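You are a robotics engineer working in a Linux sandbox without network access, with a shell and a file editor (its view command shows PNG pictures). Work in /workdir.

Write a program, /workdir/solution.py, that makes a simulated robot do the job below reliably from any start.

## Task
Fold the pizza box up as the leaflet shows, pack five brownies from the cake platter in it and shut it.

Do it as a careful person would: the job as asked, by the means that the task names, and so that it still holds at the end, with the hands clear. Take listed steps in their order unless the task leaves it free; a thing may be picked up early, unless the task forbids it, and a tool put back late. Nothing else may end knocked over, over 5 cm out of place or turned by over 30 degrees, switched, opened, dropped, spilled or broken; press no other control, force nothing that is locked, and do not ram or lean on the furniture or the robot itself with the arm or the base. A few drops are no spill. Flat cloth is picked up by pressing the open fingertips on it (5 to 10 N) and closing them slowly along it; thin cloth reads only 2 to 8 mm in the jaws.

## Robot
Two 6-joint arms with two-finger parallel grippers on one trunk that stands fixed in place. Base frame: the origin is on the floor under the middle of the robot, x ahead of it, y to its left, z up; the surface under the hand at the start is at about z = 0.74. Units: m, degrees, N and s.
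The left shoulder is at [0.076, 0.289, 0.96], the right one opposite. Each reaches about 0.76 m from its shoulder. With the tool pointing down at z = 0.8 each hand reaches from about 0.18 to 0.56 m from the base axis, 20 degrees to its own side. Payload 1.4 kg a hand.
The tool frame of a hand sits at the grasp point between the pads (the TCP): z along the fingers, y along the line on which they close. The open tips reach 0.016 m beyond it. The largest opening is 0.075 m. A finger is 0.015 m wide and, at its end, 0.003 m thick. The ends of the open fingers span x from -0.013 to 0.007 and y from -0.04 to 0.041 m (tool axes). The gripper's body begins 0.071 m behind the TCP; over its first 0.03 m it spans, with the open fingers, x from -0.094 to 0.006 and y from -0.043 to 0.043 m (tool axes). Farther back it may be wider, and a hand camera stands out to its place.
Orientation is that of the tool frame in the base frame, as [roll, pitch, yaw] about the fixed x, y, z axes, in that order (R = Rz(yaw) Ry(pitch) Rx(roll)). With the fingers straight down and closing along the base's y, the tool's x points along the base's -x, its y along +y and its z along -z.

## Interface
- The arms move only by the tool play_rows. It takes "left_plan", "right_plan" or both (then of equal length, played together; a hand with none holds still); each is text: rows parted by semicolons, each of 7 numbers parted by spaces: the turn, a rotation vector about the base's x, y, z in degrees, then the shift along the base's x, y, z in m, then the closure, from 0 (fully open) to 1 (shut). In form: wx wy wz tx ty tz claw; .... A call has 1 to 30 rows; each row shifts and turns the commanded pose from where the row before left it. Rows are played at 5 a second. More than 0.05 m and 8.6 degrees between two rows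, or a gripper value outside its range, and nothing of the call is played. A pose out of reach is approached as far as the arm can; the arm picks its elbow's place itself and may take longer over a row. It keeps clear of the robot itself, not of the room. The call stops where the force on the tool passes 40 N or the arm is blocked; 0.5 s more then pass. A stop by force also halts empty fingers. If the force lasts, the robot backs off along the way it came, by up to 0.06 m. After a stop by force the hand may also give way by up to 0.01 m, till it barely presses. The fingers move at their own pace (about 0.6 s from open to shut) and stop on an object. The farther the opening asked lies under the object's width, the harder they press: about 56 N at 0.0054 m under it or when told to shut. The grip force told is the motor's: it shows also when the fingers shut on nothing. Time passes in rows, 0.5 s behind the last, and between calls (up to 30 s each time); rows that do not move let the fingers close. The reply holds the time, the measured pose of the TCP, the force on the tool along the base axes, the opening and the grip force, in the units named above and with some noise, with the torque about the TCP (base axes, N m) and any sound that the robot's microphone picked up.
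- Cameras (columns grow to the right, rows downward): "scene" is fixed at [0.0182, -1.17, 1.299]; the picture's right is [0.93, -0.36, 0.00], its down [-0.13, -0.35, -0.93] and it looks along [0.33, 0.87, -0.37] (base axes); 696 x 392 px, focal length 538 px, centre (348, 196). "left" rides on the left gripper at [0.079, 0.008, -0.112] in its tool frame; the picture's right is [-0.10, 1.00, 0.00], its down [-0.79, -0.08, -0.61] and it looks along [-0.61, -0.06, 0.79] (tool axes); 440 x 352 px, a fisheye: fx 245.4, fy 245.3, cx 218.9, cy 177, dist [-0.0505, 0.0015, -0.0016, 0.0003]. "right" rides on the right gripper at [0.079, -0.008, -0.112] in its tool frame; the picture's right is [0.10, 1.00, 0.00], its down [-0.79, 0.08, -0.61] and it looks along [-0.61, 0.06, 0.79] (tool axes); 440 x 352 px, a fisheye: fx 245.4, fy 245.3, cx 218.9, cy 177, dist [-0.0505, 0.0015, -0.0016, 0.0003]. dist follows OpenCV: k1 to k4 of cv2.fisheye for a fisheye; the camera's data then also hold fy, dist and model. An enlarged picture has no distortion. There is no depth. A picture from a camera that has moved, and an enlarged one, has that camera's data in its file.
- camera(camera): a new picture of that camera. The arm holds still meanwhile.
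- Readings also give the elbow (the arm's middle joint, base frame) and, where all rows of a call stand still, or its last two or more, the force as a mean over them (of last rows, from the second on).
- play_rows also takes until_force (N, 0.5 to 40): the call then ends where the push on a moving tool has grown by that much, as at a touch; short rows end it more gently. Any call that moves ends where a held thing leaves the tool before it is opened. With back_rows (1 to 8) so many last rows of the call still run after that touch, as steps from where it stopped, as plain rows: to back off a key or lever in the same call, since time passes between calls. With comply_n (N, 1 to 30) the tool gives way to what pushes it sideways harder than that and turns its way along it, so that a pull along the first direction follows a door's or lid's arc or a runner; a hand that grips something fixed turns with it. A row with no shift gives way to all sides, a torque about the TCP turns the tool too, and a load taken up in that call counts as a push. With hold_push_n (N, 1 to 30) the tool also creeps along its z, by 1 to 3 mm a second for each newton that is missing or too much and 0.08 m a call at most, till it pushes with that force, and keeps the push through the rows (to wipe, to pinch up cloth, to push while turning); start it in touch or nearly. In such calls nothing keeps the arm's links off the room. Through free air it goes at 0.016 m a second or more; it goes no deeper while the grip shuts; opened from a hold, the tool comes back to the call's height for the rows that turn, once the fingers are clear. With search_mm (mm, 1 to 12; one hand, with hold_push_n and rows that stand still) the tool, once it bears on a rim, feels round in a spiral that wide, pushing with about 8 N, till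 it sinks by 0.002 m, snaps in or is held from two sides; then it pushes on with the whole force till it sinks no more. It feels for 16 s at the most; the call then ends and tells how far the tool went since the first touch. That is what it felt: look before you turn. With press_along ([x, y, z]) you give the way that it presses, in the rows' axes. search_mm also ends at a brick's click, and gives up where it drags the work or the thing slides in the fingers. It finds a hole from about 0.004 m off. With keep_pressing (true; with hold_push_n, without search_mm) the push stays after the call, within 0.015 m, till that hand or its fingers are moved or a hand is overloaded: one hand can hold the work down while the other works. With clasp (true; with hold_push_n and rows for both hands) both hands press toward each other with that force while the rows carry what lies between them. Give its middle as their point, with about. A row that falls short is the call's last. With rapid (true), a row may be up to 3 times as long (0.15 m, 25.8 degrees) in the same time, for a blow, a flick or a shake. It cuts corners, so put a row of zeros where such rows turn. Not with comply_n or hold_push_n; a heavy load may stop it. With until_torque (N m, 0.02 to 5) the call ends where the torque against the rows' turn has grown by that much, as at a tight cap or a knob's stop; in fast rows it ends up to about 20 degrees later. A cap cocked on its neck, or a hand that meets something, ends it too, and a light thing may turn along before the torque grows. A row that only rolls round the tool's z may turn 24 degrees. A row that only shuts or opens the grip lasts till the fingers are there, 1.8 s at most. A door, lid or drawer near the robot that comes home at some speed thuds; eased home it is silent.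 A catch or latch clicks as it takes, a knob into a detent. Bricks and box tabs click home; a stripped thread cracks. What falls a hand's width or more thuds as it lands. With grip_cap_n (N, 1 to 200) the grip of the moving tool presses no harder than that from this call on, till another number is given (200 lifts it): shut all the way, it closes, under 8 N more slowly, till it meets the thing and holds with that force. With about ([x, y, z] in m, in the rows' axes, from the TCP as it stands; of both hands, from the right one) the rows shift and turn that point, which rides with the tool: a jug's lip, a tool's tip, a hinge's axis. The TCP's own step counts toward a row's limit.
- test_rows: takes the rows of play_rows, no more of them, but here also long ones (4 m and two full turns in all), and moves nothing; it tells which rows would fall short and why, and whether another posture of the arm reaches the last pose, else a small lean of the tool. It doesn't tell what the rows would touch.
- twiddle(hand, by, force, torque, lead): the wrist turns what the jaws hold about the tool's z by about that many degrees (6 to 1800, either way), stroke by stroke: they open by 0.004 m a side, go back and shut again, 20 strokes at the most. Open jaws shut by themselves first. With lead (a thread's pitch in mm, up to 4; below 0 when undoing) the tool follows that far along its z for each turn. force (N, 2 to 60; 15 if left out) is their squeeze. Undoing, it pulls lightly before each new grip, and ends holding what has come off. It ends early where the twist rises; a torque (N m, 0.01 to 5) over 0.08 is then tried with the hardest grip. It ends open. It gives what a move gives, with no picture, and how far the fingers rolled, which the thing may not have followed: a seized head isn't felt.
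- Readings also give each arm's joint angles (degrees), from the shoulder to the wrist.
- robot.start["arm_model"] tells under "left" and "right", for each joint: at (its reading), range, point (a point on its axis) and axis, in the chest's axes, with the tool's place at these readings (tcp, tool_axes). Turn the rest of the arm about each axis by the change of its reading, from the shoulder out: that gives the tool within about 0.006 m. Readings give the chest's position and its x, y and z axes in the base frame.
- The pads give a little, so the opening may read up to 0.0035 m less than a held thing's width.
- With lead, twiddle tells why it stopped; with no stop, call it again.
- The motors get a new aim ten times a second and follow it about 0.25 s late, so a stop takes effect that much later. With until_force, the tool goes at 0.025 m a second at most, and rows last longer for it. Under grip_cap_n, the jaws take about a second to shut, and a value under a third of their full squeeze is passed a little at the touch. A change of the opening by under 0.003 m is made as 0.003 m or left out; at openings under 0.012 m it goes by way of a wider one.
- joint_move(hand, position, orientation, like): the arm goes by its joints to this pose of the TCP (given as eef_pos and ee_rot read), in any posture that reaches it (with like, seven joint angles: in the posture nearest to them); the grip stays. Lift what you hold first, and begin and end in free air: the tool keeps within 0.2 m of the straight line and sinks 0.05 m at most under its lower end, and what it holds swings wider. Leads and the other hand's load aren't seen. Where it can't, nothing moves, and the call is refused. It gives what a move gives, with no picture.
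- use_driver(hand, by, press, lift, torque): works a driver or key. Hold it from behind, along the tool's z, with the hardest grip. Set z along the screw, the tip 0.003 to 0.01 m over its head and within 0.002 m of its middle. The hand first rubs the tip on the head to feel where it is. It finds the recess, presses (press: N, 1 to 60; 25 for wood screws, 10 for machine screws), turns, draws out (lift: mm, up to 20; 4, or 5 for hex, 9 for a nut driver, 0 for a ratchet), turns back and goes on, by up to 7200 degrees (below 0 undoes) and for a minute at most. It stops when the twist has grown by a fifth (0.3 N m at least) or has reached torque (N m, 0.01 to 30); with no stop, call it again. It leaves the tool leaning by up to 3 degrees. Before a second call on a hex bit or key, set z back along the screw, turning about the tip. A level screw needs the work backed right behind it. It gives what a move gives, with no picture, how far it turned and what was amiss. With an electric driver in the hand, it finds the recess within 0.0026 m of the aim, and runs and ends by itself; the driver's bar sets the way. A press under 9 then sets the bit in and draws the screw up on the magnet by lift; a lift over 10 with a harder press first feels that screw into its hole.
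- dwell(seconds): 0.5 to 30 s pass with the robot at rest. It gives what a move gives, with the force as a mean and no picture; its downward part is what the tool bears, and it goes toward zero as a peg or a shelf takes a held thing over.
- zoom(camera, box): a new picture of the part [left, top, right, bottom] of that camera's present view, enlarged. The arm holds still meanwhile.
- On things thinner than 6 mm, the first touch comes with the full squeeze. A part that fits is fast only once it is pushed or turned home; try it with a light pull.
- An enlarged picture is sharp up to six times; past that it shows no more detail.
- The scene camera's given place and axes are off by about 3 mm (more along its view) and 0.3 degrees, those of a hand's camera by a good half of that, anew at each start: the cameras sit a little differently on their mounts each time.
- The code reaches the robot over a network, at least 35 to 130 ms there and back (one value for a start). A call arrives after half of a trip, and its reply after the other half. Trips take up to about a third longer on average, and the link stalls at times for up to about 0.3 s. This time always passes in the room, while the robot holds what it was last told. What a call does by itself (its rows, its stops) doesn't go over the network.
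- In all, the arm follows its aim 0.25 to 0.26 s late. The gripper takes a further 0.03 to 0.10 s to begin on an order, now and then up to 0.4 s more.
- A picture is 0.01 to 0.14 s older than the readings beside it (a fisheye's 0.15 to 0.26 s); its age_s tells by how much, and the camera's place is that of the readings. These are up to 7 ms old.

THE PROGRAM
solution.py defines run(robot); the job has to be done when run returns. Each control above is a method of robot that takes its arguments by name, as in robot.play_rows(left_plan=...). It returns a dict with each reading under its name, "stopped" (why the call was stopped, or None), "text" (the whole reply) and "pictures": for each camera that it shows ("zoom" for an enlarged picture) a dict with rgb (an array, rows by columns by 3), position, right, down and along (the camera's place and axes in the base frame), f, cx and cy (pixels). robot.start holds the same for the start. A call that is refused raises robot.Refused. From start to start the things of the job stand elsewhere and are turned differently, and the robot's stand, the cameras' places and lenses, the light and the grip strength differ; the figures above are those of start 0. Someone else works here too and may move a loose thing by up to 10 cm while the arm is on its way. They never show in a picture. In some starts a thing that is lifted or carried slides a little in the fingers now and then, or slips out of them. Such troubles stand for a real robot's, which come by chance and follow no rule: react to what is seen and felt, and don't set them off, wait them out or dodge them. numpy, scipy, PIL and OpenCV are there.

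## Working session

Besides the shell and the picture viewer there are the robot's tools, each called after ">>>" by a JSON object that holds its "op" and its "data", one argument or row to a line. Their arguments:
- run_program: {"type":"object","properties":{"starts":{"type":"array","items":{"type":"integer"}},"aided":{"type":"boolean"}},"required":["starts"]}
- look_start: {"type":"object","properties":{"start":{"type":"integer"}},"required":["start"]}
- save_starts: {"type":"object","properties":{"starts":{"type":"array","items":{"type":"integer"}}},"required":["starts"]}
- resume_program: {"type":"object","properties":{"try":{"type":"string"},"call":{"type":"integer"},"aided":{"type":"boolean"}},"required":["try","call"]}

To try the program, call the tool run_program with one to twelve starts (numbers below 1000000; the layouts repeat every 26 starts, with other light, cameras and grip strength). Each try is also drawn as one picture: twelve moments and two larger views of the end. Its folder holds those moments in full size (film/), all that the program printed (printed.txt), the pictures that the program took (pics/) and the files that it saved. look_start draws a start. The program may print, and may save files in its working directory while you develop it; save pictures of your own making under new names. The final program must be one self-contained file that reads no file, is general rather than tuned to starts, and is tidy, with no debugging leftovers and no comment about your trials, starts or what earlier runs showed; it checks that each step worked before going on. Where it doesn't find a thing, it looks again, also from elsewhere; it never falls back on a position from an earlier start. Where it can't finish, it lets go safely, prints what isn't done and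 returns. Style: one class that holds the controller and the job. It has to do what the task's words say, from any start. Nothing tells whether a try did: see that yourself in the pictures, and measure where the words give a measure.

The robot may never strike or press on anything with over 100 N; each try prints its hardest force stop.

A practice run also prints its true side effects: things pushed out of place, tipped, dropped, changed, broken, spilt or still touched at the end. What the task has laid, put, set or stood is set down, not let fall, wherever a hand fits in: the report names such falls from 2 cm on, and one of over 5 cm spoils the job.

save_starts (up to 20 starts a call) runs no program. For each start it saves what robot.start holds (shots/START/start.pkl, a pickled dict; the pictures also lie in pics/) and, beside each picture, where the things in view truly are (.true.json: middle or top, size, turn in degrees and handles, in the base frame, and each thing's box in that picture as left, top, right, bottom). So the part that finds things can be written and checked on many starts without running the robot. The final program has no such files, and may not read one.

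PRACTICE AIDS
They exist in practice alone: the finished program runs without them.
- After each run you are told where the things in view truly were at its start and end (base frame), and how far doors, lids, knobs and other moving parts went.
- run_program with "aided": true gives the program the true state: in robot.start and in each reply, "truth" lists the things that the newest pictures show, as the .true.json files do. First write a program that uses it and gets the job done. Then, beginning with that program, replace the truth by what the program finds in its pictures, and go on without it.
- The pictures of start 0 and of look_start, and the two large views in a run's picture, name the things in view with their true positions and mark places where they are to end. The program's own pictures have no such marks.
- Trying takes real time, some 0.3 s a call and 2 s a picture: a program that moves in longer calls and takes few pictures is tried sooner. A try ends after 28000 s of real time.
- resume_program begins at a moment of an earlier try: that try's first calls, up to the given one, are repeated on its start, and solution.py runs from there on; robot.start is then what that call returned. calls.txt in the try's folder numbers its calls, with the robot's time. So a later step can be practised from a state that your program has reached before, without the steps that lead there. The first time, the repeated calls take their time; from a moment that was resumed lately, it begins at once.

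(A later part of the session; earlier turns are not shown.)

```bash
cd /workdir; cat src/a_head.py
```

```text
"""Fold a pizza box from its flat blank, pack five brownies in it and shut it.

Frames: "base" is the robot's frame. The "box" frame sits on the table under the middle of the box's floor,
with X across the box (away from the robot), Y toward its front wall and Z up. Lengths are in m, forces in N,
angles in degrees except in the arm's joints and in the estimator's state, which are in radians.
"""
import re
from collections import namedtuple
from functools import partial
from itertools import product

import cv2
import numpy as np
from scipy.ndimage import center_of_mass, map_coordinates
from scipy.spatial.transform import Rotation

HANDS = ('left', 'right')
OTHER = {'left': 'right', 'right': 'left'}
SIDE = {'left': 1, 'right': -1}
EYE = X, Y, Z = np.eye(3)
SKEW = np.cross(EYE, EYE[:, None]).reshape(3, 9)
TABLE = 0.74
CARD = 0.003
OPEN = 0.075
TIP = np.array([-0.001, 0, 0.016])      # between the fingers' ends, in the tool frame
HEEL = np.array([-0.094, 0, -0.071])    # the corner of the gripper's body that is opposite to the camera
NONE = np.zeros(3)


# ---------------------------------------------------------------- rotations

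def vec(*values):
    return np.array(values, float)


def spin(rotvec):
    """Rotation matrix of a rotation vector in radians. Like the functions of the arms, it also takes stacks."""
    angle = np.sqrt(np.square(rotvec).sum(-1))[..., None, None] + 1e-12
    skew = (rotvec @ SKEW).reshape(*angle.shape[:-2], 3, 3) / angle
    return EYE + np.sin(angle) * skew + (1 - np.cos(angle)) * (skew @ skew)


def turn(axis, degrees):
    return spin(np.radians(degrees)[..., None] * axis)


def apply(matrix, vector):
    return (matrix @ vector[..., None])[..., 0]


def undo(matrix):
    return np.swapaxes(matrix, -1, -2)


def cross(a, b):
    a, b = np.asarray(a), np.asarray(b)
    return a[..., [1, 2, 0]] * b[..., [2, 0, 1]] - a[..., [2, 0, 1]] * b[..., [1, 2, 0]]


def rotvec_of(matrix):
    return Rotation.from_matrix(matrix).as_rotvec()


def cos(degrees):
    return np.cos(np.radians(degrees))


def sin(degrees):
    return np.sin(np.radians(degrees))


def attitude(yaw=0, pitch=0, roll=0):
    """Tool pointing down. At yaw 0 it closes along Y, with its camera toward -X; pitch swings the tips to +X."""
    return turn(Z, yaw) @ turn(Y, -pitch) @ turn(X, roll) @ np.diag([-1.0, 1.0, -1.0])


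# ---------------------------------------------------------------- the arms

UPPER_ARM, FOREARM, WRIST, ELBOW_BEND = 0.264, 0.25224, 0.074, np.radians(13.76)
WRIST_TO_TCP = vec(0.044, 0, 0.1663)
JOINT_RANGE = np.radians([[-148, 148], [-88, 118], [2, 175], [-88, 88], [-88, 88], [-118, 118]])
STIFFNESS = vec(80, 80, 80, 10, 10, 10)                    # of the motors, N m / rad
BORNE = np.triu(np.ones((6, 6))) * vec(0, 1.5, 1.0, 0.45, 0.4, 0.8)      # the links' masses that each joint bears
FLEX = 0.07                                                # of the links, as a share of the motors' give
MOST_STRAIN = 0.084                                        # a command farther from the tool counts as a blocked arm
FRICTION_LAG = np.radians([0.23, 0.6, 0.36, 0.28, 0.35, 0.28])
# The robot keeps the commanded hand (these points of it, in the tool frame) away from a ledge of its trunk.
HULL = np.array([[x, side * y, z] for side in (-1, 1) for x, y, z in (
    (0.004, 0.04, 0.012), (0.004, 0.05, -0.03), (-0.035, 0.054, -0.029), (-0.093, 0.06, -0.063), (0.004, 0.061, -0.058),
    (-0.092, 0.023, -0.095), (0.004, 0.035, -0.104), (0.042, 0.003, -0.135), (0.097, 0.002, -0.124), (-0.052, 0.036, -0.203))])
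LEDGE = vec(0, 0, 0.8295), vec(0.144, 1, 0.0255)           # its middle and half size
COLUMN = vec(0, 0, -0.03), vec(0.05, 0.06, 0.09)           # the same for the foot of each arm, from its root
POLE = vec(-0.055, 0)                                      # an upright between the arms
LEDGE_GAP = 0.024


def outside(points, middle, half):
    """How far points are from a box."""
    x, y, z = (np.abs(points[..., k] - middle[..., k]) - half[..., k] for k in range(3))
    return np.sqrt(sum(np.maximum(part, 0) ** 2 for part in (x, y, z))) + np.minimum(np.maximum(np.maximum(x, y), z), 0)


def finger_faces(width):
    """The wedge that holds both fingers, in the tool frame: outward normals and their distances."""
    normals = np.array([[0, 0, 1], [1, 0, 0], [-1, 0, 0.6], [0, 1, 0.2], [0, -1, 0.2], [0, 0, -1]])
    lengths = np.linalg.norm(normals, axis=1)
    return normals / lengths[:, None], vec(0.016, 0.007, 0.0196, width / 2 + 0.0062, width / 2 + 0.0062, 0.071) / lengths


def forward(root, q):
    """TCP position and orientation, Jacobian, the joints' torque from the arm's weight, and spots on the forearm."""
    q = np.moveaxis(q, -1, 0)[..., None]
    swing = spin(q[0] * Z)
    outward, across, up = swing[..., 0], swing[..., 1], swing[..., 2]
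    shoulder = root + 0.02 * outward
    elbow = shoulder + UPPER_ARM * (np.sin(q[1]) * outward + np.cos(q[1]) * Z)
    slope = q[1] + q[2] - ELBOW_BEND
    wrist = elbow + FOREARM * (np.sin(slope) * outward + np.cos(slope) * Z)
    link = swing @ spin((q[1] + q[2] + q[3]) * Y)
    centre = wrist + WRIST * link[..., 2]
    tool = link @ spin(q[4] * X) @ spin(q[5] * Z)
    tcp = centre + tool @ WRIST_TO_TCP
    points = np.stack([shoulder - 0.02 * outward, shoulder, elbow, wrist, centre, centre], -2)
    axes = np.stack([up, across, across, across, link[..., 0], tool[..., 2]], -2)
    jacobian = undo(np.concatenate([cross(axes, tcp[..., None, :] - points), axes], -1))
    middles = np.stack([shoulder, (shoulder + elbow) / 2, (elbow + wrist) / 2, centre, centre, (centre + tcp) / 2], -2)
    moments = BORNE @ middles - BORNE.sum(1)[:, None] * points
    forearm = np.stack([wrist + share * (elbow - wrist) for share in (0, 0.2, 0.44)], -2)
    return tcp, tool, jacobian, (cross(moments, -9.8 * Z) * axes).sum(-1), forearm


def inverse(root, tcp, tool):
    """Joint angles for a TCP pose, and how many m of reach are to spare."""
    x, y, z = np.moveaxis(tcp - tool @ WRIST_TO_TCP - root, -1, 0)
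    swing = np.arctan2(y, x)
    local = spin(-swing[..., None] * Z) @ tool
    pitch = np.arctan2(local[..., 0, 2], local[..., 2, 2]) % (2 * np.pi)
    out, up = np.hypot(x, y) - 0.02 - WRIST * np.sin(pitch), z - WRIST * np.cos(pitch)
    bend = np.arccos(np.clip((out ** 2 + up ** 2 - UPPER_ARM ** 2 - FOREARM ** 2) / (2 * UPPER_ARM * FOREARM), -1, 1))
    shoulder = np.arctan2(out, up) - np.arctan2(FOREARM * np.sin(bend), UPPER_ARM + FOREARM * np.cos(bend))
    elbow = bend + ELBOW_BEND
    q = np.stack([swing, shoulder, elbow, pitch - shoulder - elbow, -np.arcsin(np.clip(local[..., 1, 2], -1, 1)),
                  np.arctan2(local[..., 1, 0], local[..., 1, 1])], -1)
    return q, UPPER_ARM + FOREARM - np.hypot(out, up)


# ---------------------------------------------------------------- the blank

Panel = namedtuple('Panel', 'parent hinge outward outline')


def make_panels():
    """The blank's panels as it lies flat, parents before their children."""
    def both(*half):
        return list(half) + [(-x, y) for x, y in half[::-1]]

    panels = {
        'floor': (None, (0, 0), (0, 1), both((0.0964, 0.1015), (0.0964, -0.1015))),
        'front wall': ('floor', (0, 0.1015), (0, 1), both((0.098, 0.1525), (0.098, 0.1015))),
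        'wall top': ('front wall', (0, 0.1525), (0, 1), both((0.094, 0.1593), (0.094, 0.1525))),
        'inner wall': ('wall top', (0, 0.1593), (0, 1), both(
            (0.035, 0.2075), (0.037, 0.2105), (0.07, 0.2105), (0.072, 0.2075), (0.094, 0.2075), (0.094, 0.1593))),
        'back wall': ('floor', (0, -0.1015), (0, -1), both((0.097, -0.1015), (0.097, -0.1525))),
        'lid': ('back wall', (0, -0.1525), (0, -1), both((0.0935, -0.1525), (0.0935, -0.3457))),
        'flap': ('lid', (0, -0.3457), (0, -1), both((0.088, -0.3457), (0.076, -0.3887))),
    }
    for side, k in (('far', 1), ('near', -1)):
        for name, parent, hinge, outward, outline in (
                ('side', 'floor', (0.0964, 0), (1, 0),
                 [(0.0964, 0.099), (0.148, 0.099), (0.148, -0.099), (0.0964, -0.099)]),
                ('front ear', side + ' side', (0.123, 0.098), (0, 1),
                 [(0.0995, 0.098), (0.0995, 0.1597), (0.136, 0.1597), (0.146, 0.14), (0.146, 0.098)]),
                ('back ear', side + ' side', (0.123, -0.098), (0, -1),
                 [(0.0995, -0.098), (0.0995, -0.157), (0.136, -0.157), (0.146, -0.137), (0.146, -0.098)]),
                ('wing', 'lid', (0.092, -0.265), (1, 0),
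                 [(0.092, -0.159), (0.101, -0.1605), (0.109, -0.1655), (0.118, -0.1745), (0.1275, -0.1885),
                  (0.1355, -0.205), (0.1355, -0.322), (0.092, -0.34)])):
            panels[side + ' ' + name] = (parent, (k * hinge[0], hinge[1]), (k * outward[0], outward[1]),
                                         [(k * x, y) for x, y in outline])
    return {name: Panel(parent, vec(*hinge, 0), vec(*outward, 0), np.c_[outline, np.zeros(len(outline))])
            for name, (parent, hinge, outward, outline) in panels.items()}


def make_rim(spacing=0.005):
    """Points along all the panels' edges: panel number, place, direction along and out of the edge."""
    rim = []
    for number, panel in enumerate(PANELS.values()):
        corners = panel.outline
        sense = np.sign(cross(corners, np.roll(corners, -1, 0)).sum())
        for a, b in zip(corners, np.roll(corners, -1, 0)):
            length = np.linalg.norm(b - a)
            count, along = int(length / spacing), (b - a) / length
            rim += [(number, a + (b - a) * (i + 0.5) / count, along, sense * cross(along, Z)) for i in range(count)]
    return [np.array(column) for column in zip(*rim)]


def make_stencils():
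    """Each panel's shape on a grid of 1 mm, with the flat blank's origin at (400, 400)."""
    stencils = np.zeros((len(PANELS), 800, 800), np.uint8)
    for stencil, panel in zip(stencils, PANELS.values()):
        cv2.fillPoly(stencil, [np.round(panel.outline[:, :2] * 1000 + 400).astype(np.int32)], 1)
    return stencils.astype(bool)


def hangs_on(name, hinge):
    return name is not None and (name == hinge or hangs_on(PANELS[name].parent, hinge))


PANELS = make_panels()
NAMES = list(PANELS)
HINGES = NAMES[1:]
SIDES = ('far side', 'near side')
EARS = ('far back ear', 'near back ear', 'far front ear', 'near front ear')
BREADTH = {'far side': 0.0516, 'near side': 0.0516, 'inner wall': 0.0482}      # from a crease to the blank's edge
WALL = ('front wall', 'wall top', 'inner wall')
EAR_PUSH = {'back': 164, 'front': 124}                     # how far the ears are pushed; they spring back about half way
# The roll of the front wall, in steps: a fingertip's y and z, the tool's lean, the opening, the push and the lift that it
# takes, and which finger it is. Lengths are in mm.
COME = (222, 60, 40, 0), (220, 10, 40, 0)
HOOK = ((218, 3, 40, 0), (218, 3, 40, 0, 0, -2), (217, 3, 40, 0, 0, -2), (214, 3, 40, 0, 1, -1), (198, 5, 40, 0, 2.5),
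        (187, 24, 20, 0, 2.5), (172, 40, -3, 0, 2, -0.5), (154, 54, -15, 0, 2, -0.5), (135, 62, -20, 0, 2, -1),
        (118, 65, -20, 0, 2, -1.3))
DUCK = (125, 85, -15, 0), (175, 85, 0, 0), (215, 50, 25, 0), (205, 10, 45, 0), (170, 6, 45, 0)
RAISE = ((146, 5, 45, 0), (140, 13, 45, 0, 0.3, 0.9), (133, 26, 45, 0, 2.6, 3), (122, 36, 45, 0, 3.5, 2),
         (107, 41, 45, 0, 4, 0.3))
SHIFT = (152, 40, 45, 0), (160, 64, 45, 40)
OVER = (135, 68, 45, 55, 1), (108, 76, 45, 55, 2), (82, 76, 45, 55, 2.5, -0.2)
PRESS = (75, 54, 25, 55, -2, -17),
HOLD = (107, 36, 25, 42, 0, -17, 1), (103, 36, 25, 42, 9, -9, 1)
EASE = (103, 36, 45, 42, 9, -3.5, 1),
FOLD = (103, 36, 25, 42, 9, -4, 1), (103, 29, -2, 34, 8, -9, 1)
DESCEND = (64, 19, 7, 28, -1.2, -2.6),
MOVED_BY = np.array([[hangs_on(name, hinge) for hinge in HINGES] for name in NAMES])
RIM_PANEL, RIM_POINT, RIM_ALONG, RIM_OUT = make_rim()
STENCILS = make_stencils()


def fold_blank(angles):
    """Rotation and shift that take each panel from the flat blank into the box frame, for hinge angles in rad."""
    turns, shifts = [np.eye(3)], [CARD / 2 * Z]
    for name, angle in zip(HINGES, angles):
        panel = PANELS[name]
        parent = NAMES.index(panel.parent)
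        local = spin(angle * cross(panel.outward, Z))
        turns.append(turns[parent] @ local)
        shifts.append(shifts[parent] + turns[parent] @ (panel.hinge - local @ panel.hinge))
    return np.array(turns), np.array(shifts)


def cast(shape, origin, rays):
    """How far along each ray the first panel is met, in units of the ray's length; inf where there is none."""
    nearest = np.full(len(rays), np.inf)
    for stencil, rotation, shift in zip(STENCILS, *shape):
        start, way = (origin - shift) @ rotation, rays @ rotation
        reach = -start[2] / np.where(np.abs(way[:, 2]) < 1e-9, 1e-9, way[:, 2])
        cell = np.clip((start[:2] + reach[:, None] * way[:, :2]) * 1000 + 400.5, 0, 799).astype(int)
        nearest = np.where(stencil[cell[:, 1], cell[:, 0]] & (reach > 0), np.minimum(nearest, reach), nearest)
    return nearest


def outline_from(shape, eye):
    """The edge points that are seen from eye: panel number, place, direction along the edge, and whether the
    surroundings rather than more card lie behind them."""
    turns, shifts = shape[0][RIM_PANEL], shape[1][RIM_PANEL]
    point, along, out = (np.einsum('nij,nj->ni', turns, v) for v in (RIM_POINT, RIM_ALONG, RIM_OUT))
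    point, normal = point + shifts, turns[:, :, 2]
    aside = cross(along, point - eye)
    aside *= (np.where((aside * out).sum(1) < 0, -1, 1) / np.linalg.norm(aside, axis=1))[:, None]
    distance = np.linalg.norm(point - eye, axis=1)
    margin = (0.001 + distance * 0.012)[:, None] * aside
    outside, inside = (cast(shape, eye, point + k * margin - eye) for k in (1, -1))
    gap = 0.012 / distance
    seen = (outside > 1 + gap) & (inside > 1 - gap) & np.isfinite(inside)
    point = point + CARD / 2 * np.sign((aside * normal).sum(1))[:, None] * normal
    return RIM_PANEL[seen], point[seen], aside[seen], along[seen], np.isinf(outside[seen])


# ---------------------------------------------------------------- pictures

def project(picture, points):
    """Pixels of points that are given in the axes of a fisheye camera."""
    radius = np.hypot(points[..., 0], points[..., 1]) + 1e-12
    angle = np.arctan2(radius, points[..., 2])
    scale = angle * np.polyval([*picture['dist'][::-1], 1], angle ** 2) / radius
    return np.stack([picture['f'] * points[..., 0] * scale + picture['cx'],
                     picture['fy'] * points[..., 1] * scale + picture['cy']], -1)


def sample(image, pixels):
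    return map_coordinates(image, [pixels[..., 1], pixels[..., 0]], order=1, cval=0)


def colour_planes(rgb):
    """Red minus blue, the same as a share of both, and brightness."""
    smooth = cv2.GaussianBlur(rgb.astype(np.float32), (0, 0), 0.7)
    red, blue = smooth[..., 0], smooth[..., 2]
    return red - blue, (red - blue) / (red + blue + 8), smooth.max(2)


def find_edges(planes, pixels, normals, reach):
    """Look along each normal for the step from card to its surroundings: offset, found, and open to view."""
    steps = np.arange(-reach - 3, reach + 3.01, 0.5)
    lines = pixels[:, None] + steps[:, None] * normals[:, None]
    tint, warmth, light = (sample(plane, lines) for plane in planes)
    drop = tint[:, 4:-8] - tint[:, 8:-4]
    valid = (warmth[:, :-12] > 0.14) & (warmth[:, 12:] < 0.12) & (light[:, 12:] > DARK)
    best = (drop * valid * (1 - 0.3 * np.abs(steps[6:-6]) / reach)).argmax(1)
    rows, inner = np.arange(len(best)), np.clip(best, 1, drop.shape[1] - 2)
    before, peak, after = (drop[rows, inner + k] for k in (-1, 0, 1))
    offset = steps[inner + 6] + 0.5 * np.clip(0.5 * (before - after) / np.minimum(before - 2 * peak + after, -1e-3), -1, 1)
    middle = len(steps) // 2
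    clear = (light[:, middle + 6] > DARK) & ((light[:, middle - 6] > DARK) | (warmth[:, middle - 6] > 0.14))
    return offset, valid[rows, inner] & (peak > 10) & (best == inner), clear


def find_fingertip(planes, pixel):
    """Apex of the dark finger that ends near pixel, or None unless it stands out against card all round."""
    left, top = np.round(pixel).astype(int) - 14
    _, warmth, light = (cv2.resize(plane[top:top + 28, left:left + 28], None, fx=4, fy=4) for plane in planes)
    ground, finger = np.median(light[:16]), np.percentile(light[-16:], 10)
    dark = light < (ground + finger) / 2
    if ground < finger + 60 or dark[:16].any() or np.mean(warmth[~dark] > 0.14) < 0.93:
        return None
    labels = cv2.connectedComponents(dark.astype(np.uint8))[1]
    rows, columns = np.nonzero(labels == np.bincount(labels[dark]).argmax())
    return vec(left + (columns[rows < rows.min() + 4].mean() + 0.5) / 4 - 0.5, top + rows.min() / 4 - 0.5)


def find_cake(rgb):
    """Where a picture shows a brownie's top, which is redder than card."""
    red, green, blue = np.moveaxis(cv2.GaussianBlur(rgb.astype(np.float32), (0, 0), 1), -1, 0)
    return ((red - blue > 0.14 * (red + blue)) & (green - blue < 0.44 * (red - blue)) & (red > 70)).astype(np.float32)


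def find_squares(mask, side):
    """Squares of this side in a mask: row, column, turn in degrees, and how well each stands out (1 at the best)."""
    half = side
    inside = np.abs(np.indices((2 * half + 1,) * 2) - half).max(0) / (side / 2)
    template = (np.clip((1 - inside) * side / 2 + 0.5, 0, 1) * 2 - (inside < 1.3)).astype(np.float32) / side ** 2
    yaws = np.arange(-42, 46, 3)
    scores = np.array([cv2.filter2D(mask, -1, cv2.warpAffine(template, cv2.getRotationMatrix2D((half, half), float(yaw), 1),
                                                             template.shape)) for yaw in yaws])
    best, found = scores.max(0), []
    while best.max() > 0.45:
        row, column = np.unravel_index(best.argmax(), best.shape)
        peak = np.maximum(best - best.max() + 0.04, 0) * (np.abs(np.indices(best.shape).T - (row, column)).max(-1).T < side / 3)
        found.append((*center_of_mass(peak), yaws[scores[:, row, column].argmax()], best.max()))
        cv2.circle(best, (int(column), int(row)), int(0.85 * side), 0, -1)
    return np.reshape(found, (-1, 4))


DARK = 75
BROWNIE = vec(0.048, 0.048, 0.02)
PLATTER = 0.007                     # how high the brownies lie on it
WORK_DEPTH = 0.35                   # of the free strip of table in front of the platter

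# The estimator's state. Per arm: joint offsets, sag per N m, shift of its root, shift and turn of its camera.
ARM = {'left': slice(0, 21), 'right': slice(21, 42)}
ARM_SPREAD = np.r_[np.radians([2, 2, 2, 4, 3, 3]), 0, 0.002, 0.002, 0.008, 0.008, 0.004, [0.006] * 3, [0.002] * 3, [0.004] * 3]
BOX = slice(42, 45)                 # x, y and yaw of the box frame
FOLDS = slice(45, 59)               # the hinges' angles
WOBBLE = slice(59, 65)              # what the arm's model misses in a single picture
TILT = 65                           # how far the box is tipped on its front edge
WOBBLE_SPREAD = np.r_[[0.001] * 3, [0.004] * 3]
```

```bash
cd /workdir; cat src/b_see.py src/c_move.py
```

```text
class GiveUp(Exception):
    """The job cannot be carried on."""


Way = namedtuple('Way', 'tcp tool width wrench')                # a waypoint: true pose, opening, push on the world
Choice = namedtuple('Choice', 'cost hand phases')               # one way to do a step; phases() gives lists of waypoints


def stack(ways):
    return Way(*map(np.array, zip(*ways)))


def lifted(way, height):
    """The same pose, so much higher and touching nothing."""
    return way._replace(tcp=way.tcp + height * Z, wrench=0 * way.wrench)


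class PizzaBoxJob:
    """Estimates where the box and the hands truly are, moves the soft arms, and does the job."""

    def __init__(self, robot):
        self.robot, self.reading = robot, robot.start
        self.root = {hand: vec(0.06, y, 0) + robot.start['chest position'] for hand, y in zip(HANDS, (0.3, -0.3))}
        self.state = np.zeros(TILT + 1)
        self.state[BOX] = 0.4, 0, 0
        self.spread = np.diag(np.r_[ARM_SPREAD, ARM_SPREAD, 0.2, 0.2, 0.5, [0.003] * len(HINGES), WOBBLE_SPREAD, 0] ** 2)
        self.sighted, self.loose, self.clicks, self.holding = set(), [], 0, False
        self.table_edge = self.platter_edge = None
        self.lag, self.shy = {hand: np.zeros(6) for hand in HANDS}, dict.fromkeys(HANDS, 0.003)
        self.aim, self.command, self.joints, self.grey, self.bracing = {}, {}, {}, {}, set()
        for hand in HANDS:
            self.rebase(hand, self.width(hand), stopped=True)

    # ------------------------------------------------------------ where things are

    def width(self, hand):
        return self.reading[hand + '_grip_width']

    def read_pose(self, hand):
        return (np.array(self.reading[hand + '_eef_pos']),
                Rotation.from_euler('xyz', self.reading[hand + '_ee_rot'], degrees=True).as_matrix())

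    def true_pose(self, hand, state=None, loaded=False):
        """The TCP's pose in the base frame, with the arm's errors taken out of the reading."""
        errors = (self.state if state is None else state)[ARM[hand]]
        q = inverse(self.root[hand], *self.read_pose(hand))[0]
        jacobian, weight = forward(self.root[hand], q)[2:4]
        q = q + errors[:6] + errors[6:12] * weight
        if loaded:
            q = q + FLEX * jacobian.T @ np.r_[self.reading[hand + '_contact_force'], self.reading[hand + '_ft_torque']] / STIFFNESS
        return forward(self.root[hand] + errors[12:15], q)[:2]

    def box_frame(self, state=None):
        x, y, yaw, tilt = (self.state if state is None else state)[np.r_[BOX, TILT]]
        level = spin(yaw * Z)
        axes = level @ spin(-tilt * X)
        return vec(x, y, TABLE) + (level - axes) @ (0.103 * Y), axes

    def in_box(self, hand, tip):
        """Where a point of the tool is in the box frame, and the tool's orientation there."""
        tcp, tool = self.true_pose(hand, loaded=True)
        origin, axes = self.box_frame()
        return (tcp + tool @ tip - origin) @ axes, axes.T @ tool

    def angle(self, hinge):
        return np.degrees(self.state[FOLDS][HINGES.index(hinge)])

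    def doubt(self, hinge):
        index = FOLDS.start + HINGES.index(hinge)
        return np.degrees(np.sqrt(self.spread[index, index]))

    def reset(self, index, value, spread):
        """Put a fresh guess in the place of a part of the state."""
        index = np.atleast_1d(np.arange(len(self.state))[index])
        self.state[index] = value
        self.spread[index, :] = self.spread[:, index] = 0
        self.spread[index, index] = np.square(spread)

    def expect(self, hinge, degrees, spread):
        self.reset(FOLDS.start + HINGES.index(hinge), np.radians(degrees), np.radians(spread))

    def disturb(self, shift=0.006, degrees=2):
        """The box has been touched and may have slid by about so much."""
        self.spread[BOX, BOX] += np.diag(vec(shift, shift, np.radians(degrees)) ** 2)
        self.spread[FOLDS, FOLDS] += np.diag(np.radians(1.5 * (self.state[FOLDS] > 0.1)) ** 2)

    def mount(self, hand, picture, state):
        """The camera's place and axes in the tool frame."""
        tcp, tool = self.read_pose(hand)
        errors = state[ARM[hand]]
        axes = tool.T @ np.stack([picture['right'], picture['down'], picture['along']], 1)
        return (picture['position'] - tcp) @ tool + errors[15:18], spin(errors[18:21]) @ axes

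    def eye(self, hand, picture, state):
        """The camera's place and axes in the base frame."""
        tcp, tool = self.true_pose(hand, state, loaded=np.any(self.aim[hand].wrench))
        place, axes = self.mount(hand, picture, state)
        return tcp + tool @ place + state[WOBBLE][:3], spin(state[WOBBLE][3:]) @ tool @ axes

    def eye_in_box(self, hand, picture, state):
        place, axes = self.eye(hand, picture, state)
        origin, box = self.box_frame(state)
        return (place - origin) @ box, box.T @ axes

    def slopes(self, function, state, hand):
        """Derivatives of a function of the state, by the entries that bear on this hand's camera."""
        value = function(state)
        result = np.zeros((len(value), len(state)))
        for index in np.r_[ARM[hand], BOX, WOBBLE, TILT]:
            nudged = state.copy()
            nudged[index] += 1e-5
            result[:, index] = (function(nudged) - value) / 1e-5
        return result

    def solve(self, state, slopes, misses, weights):
        """One step of the iterated Kalman filter: the state and spread that explain the misses at state."""
        information = slopes.T @ (slopes * weights[:, None])
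        spread = np.linalg.solve(np.eye(len(state)) + self.spread @ information, self.spread)
        step = spread @ (slopes.T @ (weights * (misses + slopes @ (state - self.state))))
        return self.state + step, (spread + spread.T) / 2

    def learn_fingertips(self, hand, picture):
        """Calibrate the camera's mount on the two fingertips, if both are seen against the card."""
        tips = np.array([[0.0058, side * (self.width(hand) / 2 + 0.002), 0.0148] for side in (-1, 1)])

        def pixels(state):
            place, axes = self.mount(hand, picture, state)
            return project(picture, (tips - place) @ axes).ravel()

        planes = colour_planes(picture['rgb'])
        found = [find_fingertip(planes, pixel) for pixel in pixels(self.state).reshape(2, 2)]
        if all(pixel is not None for pixel in found):
            misses = np.ravel(found) - pixels(self.state)
            if np.abs(misses).max() < 11:
                self.state, self.spread = self.solve(self.state, self.slopes(pixels, self.state, hand), misses,
                                                     1 / vec(2, 1, 2, 1) ** 2)

    def fit(self, hand, picture, state, reaches):
        """Fit the box's outline to a picture, from a first guess: state, spread, share and count of matches."""
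        planes = colour_planes(picture['rgb'])
        spread = self.spread
        for reach in reaches:
            place, axes = self.eye_in_box(hand, picture, state)
            shape = fold_blank(state[FOLDS])
            panel, point, aside, along, bare = outline_from(shape, place)
            panel, point, aside, along = panel[bare], point[bare], aside[bare], along[bare]
            pixel = project(picture, (point - place) @ axes)
            gradient = np.stack([project(picture, (point + 1e-5 * e - place) @ axes) - pixel for e in np.eye(3)], -1) / 1e-5
            normal = np.einsum('nij,nj->ni', gradient, along)[:, ::-1] * [-1, 1]
            normal *= (np.sign(np.einsum('ni,nij,nj->n', normal, gradient, aside)) / np.linalg.norm(normal, axis=1))[:, None]
            offset, found, clear = find_edges(planes, pixel, normal, reach)
            if found.sum() < 12:
                return state, spread, 0, 0
            pull = np.einsum('ni,nij->nj', normal, gradient)[found]
            panel, point, offset = panel[found], point[found], offset[found]

            def pose(trial):
                moved, turned = self.eye_in_box(hand, picture, trial)
                return np.r_[moved, rotvec_of(turned @ axes.T)]

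            slopes = -np.c_[pull, cross(point - place, pull)] @ self.slopes(pose, state, hand)
            for number, hinge in enumerate(HINGES):
                rotation, shift = shape[0][number + 1], shape[1][number + 1]
                swing = cross(rotation @ cross(PANELS[hinge].outward, Z), point - rotation @ PANELS[hinge].hinge - shift)
                slopes[:, FOLDS.start + number] = (pull * swing).sum(1) * MOVED_BY[panel, number]
            better = state
            for _ in range(3):
                left = offset - slopes @ (better - state)
                weights = 1 / (1 + (left / (reach / 4)) ** 2) / max(1.2, reach / 2) ** 2
                better, spread = self.solve(state, slopes, offset, weights)
            state = better
        matches = np.sum(np.abs(left) < 1.5)
        return state, spread, matches / max(np.sum(clear | found), 1), matches

    def from_above(self, hand, picture, height, corner, size, pitch):
        """The picture as laid on a level plane: rows run along the base's x and columns along its y."""
        place, axes = self.eye(hand, picture, self.state)
        rows, columns = np.indices(size)
        points = np.stack([corner[0] + rows * pitch, corner[1] + columns * pitch, np.full(size, TABLE + height)], -1)
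        pixels = project(picture, (points - place) @ axes).astype(np.float32)
        return cv2.remap(picture['rgb'], pixels[..., 0], pixels[..., 1], cv2.INTER_LINEAR)

    def search(self, hand, picture):
        """Guesses of the state, with the box wherever on the table its shape matches the picture best."""
        pitch, corner, half = 0.005, vec(-0.3, -0.85), 90
        _, warmth, light = colour_planes(self.from_above(hand, picture, CARD, corner, (280, 340), pitch))
        evidence = np.where(warmth > 0.13, 1, np.where(light > DARK, -1, 0)).astype(np.float32)
        eye = self.eye_in_box(hand, picture, self.state)[0]
        grid = np.stack([*(np.indices((2 * half + 1,) * 2) - half) * pitch, np.zeros((2 * half + 1,) * 2)], -1)
        shadow = np.isfinite(cast(fold_blank(self.state[FOLDS]), eye, grid.reshape(-1, 3) - eye))
        shadow = shadow.reshape(grid.shape[:2]).astype(np.float32)
        template = 2 * shadow - cv2.dilate(shadow, np.ones((9, 9)))
        guesses = []
        for yaw in range(-60, 61, 4):
            turned = cv2.warpAffine(template, cv2.getRotationMatrix2D((half, half), yaw, 1), template.shape)
            _, score, _, (column, row) = cv2.minMaxLoc(cv2.matchTemplate(evidence, turned, cv2.TM_CCORR))
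            guesses.append((score, *(corner + (vec(row, column) + half) * pitch), np.radians(yaw)))
        return max(guesses)[1:]

    def scan(self, hand, picture, state, hinge):
        """The state with this hinge at the angle whose silhouette agrees best with the picture."""
        _, warmth, light = colour_planes(picture['rgb'])
        place, axes = self.eye_in_box(hand, picture, state)
        index, moved = FOLDS.start + HINGES.index(hinge), MOVED_BY[RIM_PANEL, HINGES.index(hinge)]
        trials = np.repeat(state[None], 41, 0)
        trials[:, index] = np.maximum(self.state[index] + np.radians(self.doubt(hinge)) * np.linspace(-3, 3, 41), -0.7 * ('ear' in hinge))
        shapes = [fold_blank(trial[FOLDS]) for trial in trials]
        owner, inset = RIM_PANEL[moved][::2], (RIM_POINT - 0.002 * RIM_OUT)[moved][::2]
        rays = np.concatenate([np.einsum('nij,nj->ni', turns[owner], inset) + shifts[owner] for turns, shifts in shapes]) - place
        pixels = project(picture, rays @ axes)
        evidence = np.where(sample(warmth, pixels) > 0.13, 1, np.where(sample(light, pixels) > DARK, -1, 0))
        scores = vec(*(evidence @ np.isfinite(cast(shape, place, rays)) for shape in shapes))
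        return trials[np.argmax(scores - np.linspace(-3, 3, 41) ** 2)]

    def observe(self, hand, picture):
        """Update the estimate from a picture. Tells whether the box was found in it."""
        self.reset(WOBBLE, 0, WOBBLE_SPREAD)
        kept = self.state.copy(), self.spread.copy()
        for anew in (True,) if hand not in self.sighted else (False, True):
            state = self.state.copy()
            if anew:
                state[BOX] = self.search(hand, picture)
                if hand in self.sighted or not self.sighted or np.linalg.norm((state - self.state)[BOX] * [1, 1, 0.3]) > 0.06:
                    self.reset(BOX, state[BOX], vec(0.03, 0.03, 0.1))
            state = self.fit(hand, picture, state, (28, 20, 12, 7) if anew else (14, 8, 5))[0]
            for hinge in HINGES:
                if self.doubt(hinge) > 5:
                    state = self.scan(hand, picture, state, hinge)
            state, spread, share, matches = self.fit(hand, picture, state, (7, 4, 3, 3))
            self.match = share, matches, anew
            if share > 0.6 and matches > 40:
                self.state, self.spread = state, spread
                self.sighted.add(hand)
                return True
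        self.state, self.spread = kept
        return False

    def find_brownies(self, hand, picture, height, near, reach):
        """The brownies that lie so high over the table, within reach (x, y) of a place: x, y, yaw and certainty."""
        pitch, corner = 0.002, near - reach - BROWNIE[0]
        view = self.from_above(hand, picture, height + BROWNIE[2], corner, tuple((2 * (near - corner) / pitch).astype(int)), pitch)
        return find_squares(find_cake(view), round(BROWNIE[0] / pitch)) * [pitch, pitch, 1, 1] + [*corner, 0, 0]

    def snap(self, hand):
        """A picture from a hand's camera, without its colour cast: the gripper's body, at the bottom, is grey."""
        picture = self.robot.camera(camera=hand)['pictures'][hand]
        grey = self.grey.setdefault(hand, picture['rgb'][300:, 170:280].mean((0, 1)))
        return {**picture, 'rgb': np.clip(picture['rgb'] * grey.mean() / grey, 0, 255).astype(np.uint8)}

    def overhead(self, hand, x, y, height, yaw, pitch):
        """Take a hand to a view of the table; y and yaw are given as for the left hand."""
        self.glide(hand, Way(vec(x, y * SIDE[hand], TABLE + height), attitude(yaw * SIDE[hand], pitch), OPEN, np.zeros(6)))

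    def look(self, hand):
        """Find the box from where the hand is, or else from farther off."""
        for view in (None, (0.28, 0.1, 0.22, 0, -6), (0.3, 0.25, 0.23, -40, -3), (0.3, 0, 0.2, -20, 0), (0.4, 0.2, 0.2, -70, 0)):
            if view:
                self.let_go()
                self.overhead(hand, *view)
            picture = self.snap(hand)
            if self.observe(hand, picture):
                return picture
        raise GiveUp('the box is not to be seen')

    # ------------------------------------------------------------ what the arms can reach

    def way(self, point, tool, width, tip=TIP, force=NONE, at=None):
        """A waypoint, given in the box frame: the tool's point tip is there, and pushes with force (or at does)."""
        origin, axes = self.box_frame()
        tool = axes @ tool
        arm, force = np.broadcast_arrays(tool @ (tip if at is None else at), force @ axes.T)
        return Way(origin + point @ axes.T - tool @ tip, tool, width, np.concatenate([force, cross(arm, force)], -1))

    def carried(self, way, place):
        """The waypoint as it would be if the box stood at this place (x, y, yaw)."""
        swing = spin((place[..., 2:] - self.state[BOX][2]) * Z)
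        return Way(place * [1, 1, 0] + TABLE * Z + apply(swing, way.tcp - self.box_frame()[0]), swing @ way.tool, way.width,
                   np.concatenate([apply(swing, way.wrench[..., :3]), apply(swing, way.wrench[..., 3:])], -1))

    def motor_angles(self, hand, way):
        """The joints' readings at a waypoint, how far the command must lie beyond them, and the reach to spare."""
        errors = self.state[ARM[hand]]
        q, spare = inverse(self.root[hand] + errors[12:15], way.tcp, way.tool)
        jacobian, weight = forward(self.root[hand], q)[2:4]
        give = apply(undo(jacobian), way.wrench) / STIFFNESS
        strain = np.linalg.norm(apply(jacobian[..., :3, :], give), axis=-1)
        give = give * (MOST_STRAIN / np.maximum(strain, MOST_STRAIN))[..., None]
        return q - errors[:6] - errors[6:12] * weight + FLEX * give, give, np.minimum(spare - 0.004, 0.4 * (0.125 - strain))

    def margin(self, hand, way):
        """How far a waypoint is within the arm's limits, in degrees of its joints or in mm."""
        q, give, spare = self.motor_angles(hand, way)
        tcp, tool, *_, forearm = forward(self.root[hand], q + give)
        hull = tcp[..., None, :] + HULL @ undo(tool)
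        ledge = (outside(hull, *LEDGE) - LEDGE_GAP - 0.012 * (np.abs(hull[..., 1]) > 0.22)).min(-1)
        ledge = np.minimum(ledge, outside(hull - self.root[hand], *COLUMN).min(-1) - LEDGE_GAP)
        for points, gap in ((hull, 0.046), (forearm, 0.09)):
            ledge = np.minimum(ledge, np.linalg.norm(points[..., :2] - POLE, axis=-1).min(-1) - gap)
        joints = [np.minimum(a - JOINT_RANGE[:, 0], JOINT_RANGE[:, 1] - a).min(-1) for a in (q, q + give)]
        elbow = np.minimum(q, q + give)[..., 2] - ELBOW_BEND - np.radians(8)
        return np.minimum(1000 * np.minimum(spare, ledge - self.shy[hand]), np.degrees(np.min([elbow, *joints], 0)))

    def leeway(self, way, points):
        """The gap in mm between a hand at a waypoint and points that are given in the box frame."""
        origin, axes = self.box_frame()
        local = (origin + np.r_[points, [-Z]] @ axes.T - way.tcp[..., None, :]) @ way.tool
        body = np.minimum(outside(local, vec(-0.044, 0, -0.13), vec(0.05, 0.06, 0.07)),
                          outside(local, vec(0.05, 0, -0.125), vec(0.05, 0.02, 0.025)))
        local[..., 1] = np.abs(np.abs(local[..., 1]) - np.asarray(way.width)[..., None] / 2)
        normals, distances = finger_faces(0)
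        return 1000 * np.minimum((local @ normals.T - distances).max(-1), body).min(-1)

    # ------------------------------------------------------------ moving the arms

    def rebase(self, hand, width, stopped=False):
        """Take the arm's present pose as the start of its next move. After a stop the robot does so, too."""
        q = inverse(self.root[hand], *self.read_pose(hand))[0]
        lag = 0 * q if stopped else inverse(self.root[hand], *self.command[hand])[0] - q
        self.lag[hand] = np.clip(lag, -2.5 * FRICTION_LAG, 2.5 * FRICTION_LAG)
        self.joints[hand], self.command[hand] = q, forward(self.root[hand], q + self.lag[hand])[:2]
        self.aim[hand] = Way(*self.true_pose(hand), width, np.zeros(6))

    def row_count(self, hand, way, step, by_joints):
        ends = sum(self.motor_angles(hand, stack([self.aim[hand], way]))[:2])
        tcp, tool = forward(self.root[hand], ends)[:2]
        swing = np.abs(ends[1] - ends[0]).max() / 0.23 if by_joints else np.linalg.norm(rotvec_of(tool[1] @ tool[0].T)) / 0.115
        return int(max(np.linalg.norm(tcp[1] - tcp[0]) / step, abs(way.width - self.aim[hand].width) / step, swing)) + 1

    def row(self, hand, way, share, by_joints):
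        """The row that goes on to this share of the leg to a waypoint. It allows for the joints' give and friction."""
        start = self.aim[hand]
        tcp, width, wrench = (start[k] + share * (way[k] - start[k]) for k in (0, 2, 3))
        if by_joints:
            first, last = sum(self.motor_angles(hand, stack([start, way]))[:2])
            q, give = first + (last - first) * (1 - np.cos(np.pi * share) + 2 * share) / 4, 0
        else:
            tool = spin(share * rotvec_of(way.tool @ start.tool.T)) @ start.tool
            q, give, _ = self.motor_angles(hand, Way(tcp, tool, width, wrench))
        lag, change = self.lag[hand], q - self.joints[hand]
        most = np.maximum(FRICTION_LAG, np.abs(lag) - 0.2 * np.abs(change))
        self.lag[hand] = np.clip(lag + 6 * change, -np.where(lag < 0, most, FRICTION_LAG), np.where(lag > 0, most, FRICTION_LAG))
        (from_tcp, from_tool), (tcp, tool) = self.command[hand], forward(self.root[hand], q + give + self.lag[hand])[:2]
        self.joints[hand], self.command[hand] = q, (tcp, tool)
        return np.r_[np.degrees(rotvec_of(tool @ from_tool.T)), tcp - from_tcp, np.clip(1 - width / OPEN, 0, 1)]

    def move(self, plans, step=0.035, still=0, by_joints=False, **options):
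        """Play each hand's waypoints, in step with the other's. Tells whether they were played to their end."""
        rows, legs = [], []
        last = max(map(len, plans.values())) - 1
        for leg in range(last + 1):
            ends = {hand: ways[min(leg, len(ways) - 1)] for hand, ways in plans.items()}
            count = max(self.row_count(hand, end, step, by_joints) for hand, end in ends.items())
            easing = [count - 0.25] * bool(still and leg == last)
            for share in np.r_[1:count, easing, count] / count:
                row = np.array([self.row(hand, end, share, by_joints) for hand, end in ends.items()])
                size = max(np.linalg.norm(row[:, :3], axis=1).max() / 8.5, np.linalg.norm(row[:, 3:6], axis=1).max() / 0.049)
                parts = int(size / (3 if by_joints else 1)) + 1
                rows += [row / ([parts] * 6 + [1])] * parts
                legs += [leg] * parts
            self.aim.update(ends)
        rows = np.array(rows + [rows[-1] * ([0] * 6 + [1])] * still)
        if still:                                          # the fingers answer sooner than the arm
            rows[1:, :, 6] = rows[:-1, :, 6].copy()
        for first in range(0, len(rows), 30):
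            texts = {hand + '_plan': ';'.join(' '.join('%.5f' % value for value in row) for row in rows[first:first + 30, number])
                     for number, hand in enumerate(plans)}
            self.reading = self.robot.play_rows(**texts, **options, **({'rapid': True} if by_joints else {}))
            self.clicks += self.reading['text'].count('click')
            stopped, short = self.reading['stopped'], re.search(r'out of reach[^(]*\(row (\d+)', self.reading['text'])
            if stopped:
                self.recover(plans)
                slipped = re.search(r'row (\d+).*held thing left', stopped)
                leg = legs[min(first + int(slipped.group(1)), len(legs)) - 1] if slipped else None
                return bool(slipped) and self.move({hand: ways[min(leg, len(ways) - 1):] for hand, ways in plans.items()},
                                                   step, still, by_joints, **options)
            if short:
                for number, hand in enumerate(plans):
                    self.take_back(hand, rows[first + int(short.group(1)) - 1:, number])
                return False
        return True

    def take_back(self, hand, rows):
        """Strike from the record of a hand's command the rows that were not played: all but a part of the first."""
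        told = re.search(hand + r' hand out of reach(.*?)short by ([\d.]+) m and ([\d.]+) deg', self.reading['text'])
        lacking = np.hypot(float(told.group(2)), 0.002 * float(told.group(3))) if told else 0
        rows[0] *= lacking / max(np.linalg.norm(rows[0, :6] * np.repeat([0.002, 1], 3)), lacking, 1e-6)
        self.shy[hand] += 0.001 * bool(told and 'meet the robot' in told.group(1))
        (tcp, tool), held = self.command[hand], self.aim[hand]
        for row in rows[::-1]:
            tcp, tool = tcp - row[3:6], spin(-np.radians(row[:3])) @ tool
        self.rebase(hand, held.width)
        self.command[hand], self.aim[hand] = (tcp, tool), self.aim[hand]._replace(wrench=held.wrench)

    def recover(self, moved):
        """After a stop, go on from where the arms are, and press on the box again."""
        for hand in HANDS:
            held = self.aim[hand]
            self.rebase(hand, held.width, stopped=True)
            if hand in self.bracing and hand not in moved:
                self.move({hand: [held._replace(tcp=self.aim[hand].tcp)]})

    def settle(self, plans, tolerance=0.002, **options):
        """Move through free air, and correct the last pose till it is met. Tells whether it nearly is."""
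        for _ in range(3):
            if self.move(plans, still=1, **options):
                for hand, ways in plans.items():
                    self.rebase(hand, ways[-1].width)
            miss = max(np.linalg.norm(self.aim[hand].tcp - ways[-1].tcp) for hand, ways in plans.items())
            if miss < tolerance:
                break
            plans, options = {hand: ways[-1:] for hand, ways in plans.items()}, {}
        return miss < max(tolerance, 0.005)

    def glide(self, hand, way, tolerance=0.02):
        """Travel to a waypoint in free air, over the top of the box. The other hand is parked first, if it is idle."""
        if OTHER[hand] not in self.bracing:
            self.park(OTHER[hand])
        return self.settle({hand: self.over_the_box(hand, way)}, tolerance, step=0.06, by_joints=True)

    def over_the_box(self, hand, way):
        height = TABLE + max(0.045 + self.rim()[:, 2].max(), 0.075)
        return [lifted(end, max(height - end.tcp[2], 0)) for end in (self.aim[hand], way) if end.tcp[2] < height - 0.01] + [way]

    def park(self, hand):
        spot = Way(vec(0.3, 0.45 * SIDE[hand], TABLE + 0.24), attitude(), OPEN, np.zeros(6))
        if np.linalg.norm(self.aim[hand].tcp - spot.tcp) > 0.03:
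            self.settle({hand: self.over_the_box(hand, spot)}, 0.03, step=0.06, by_joints=True)
```

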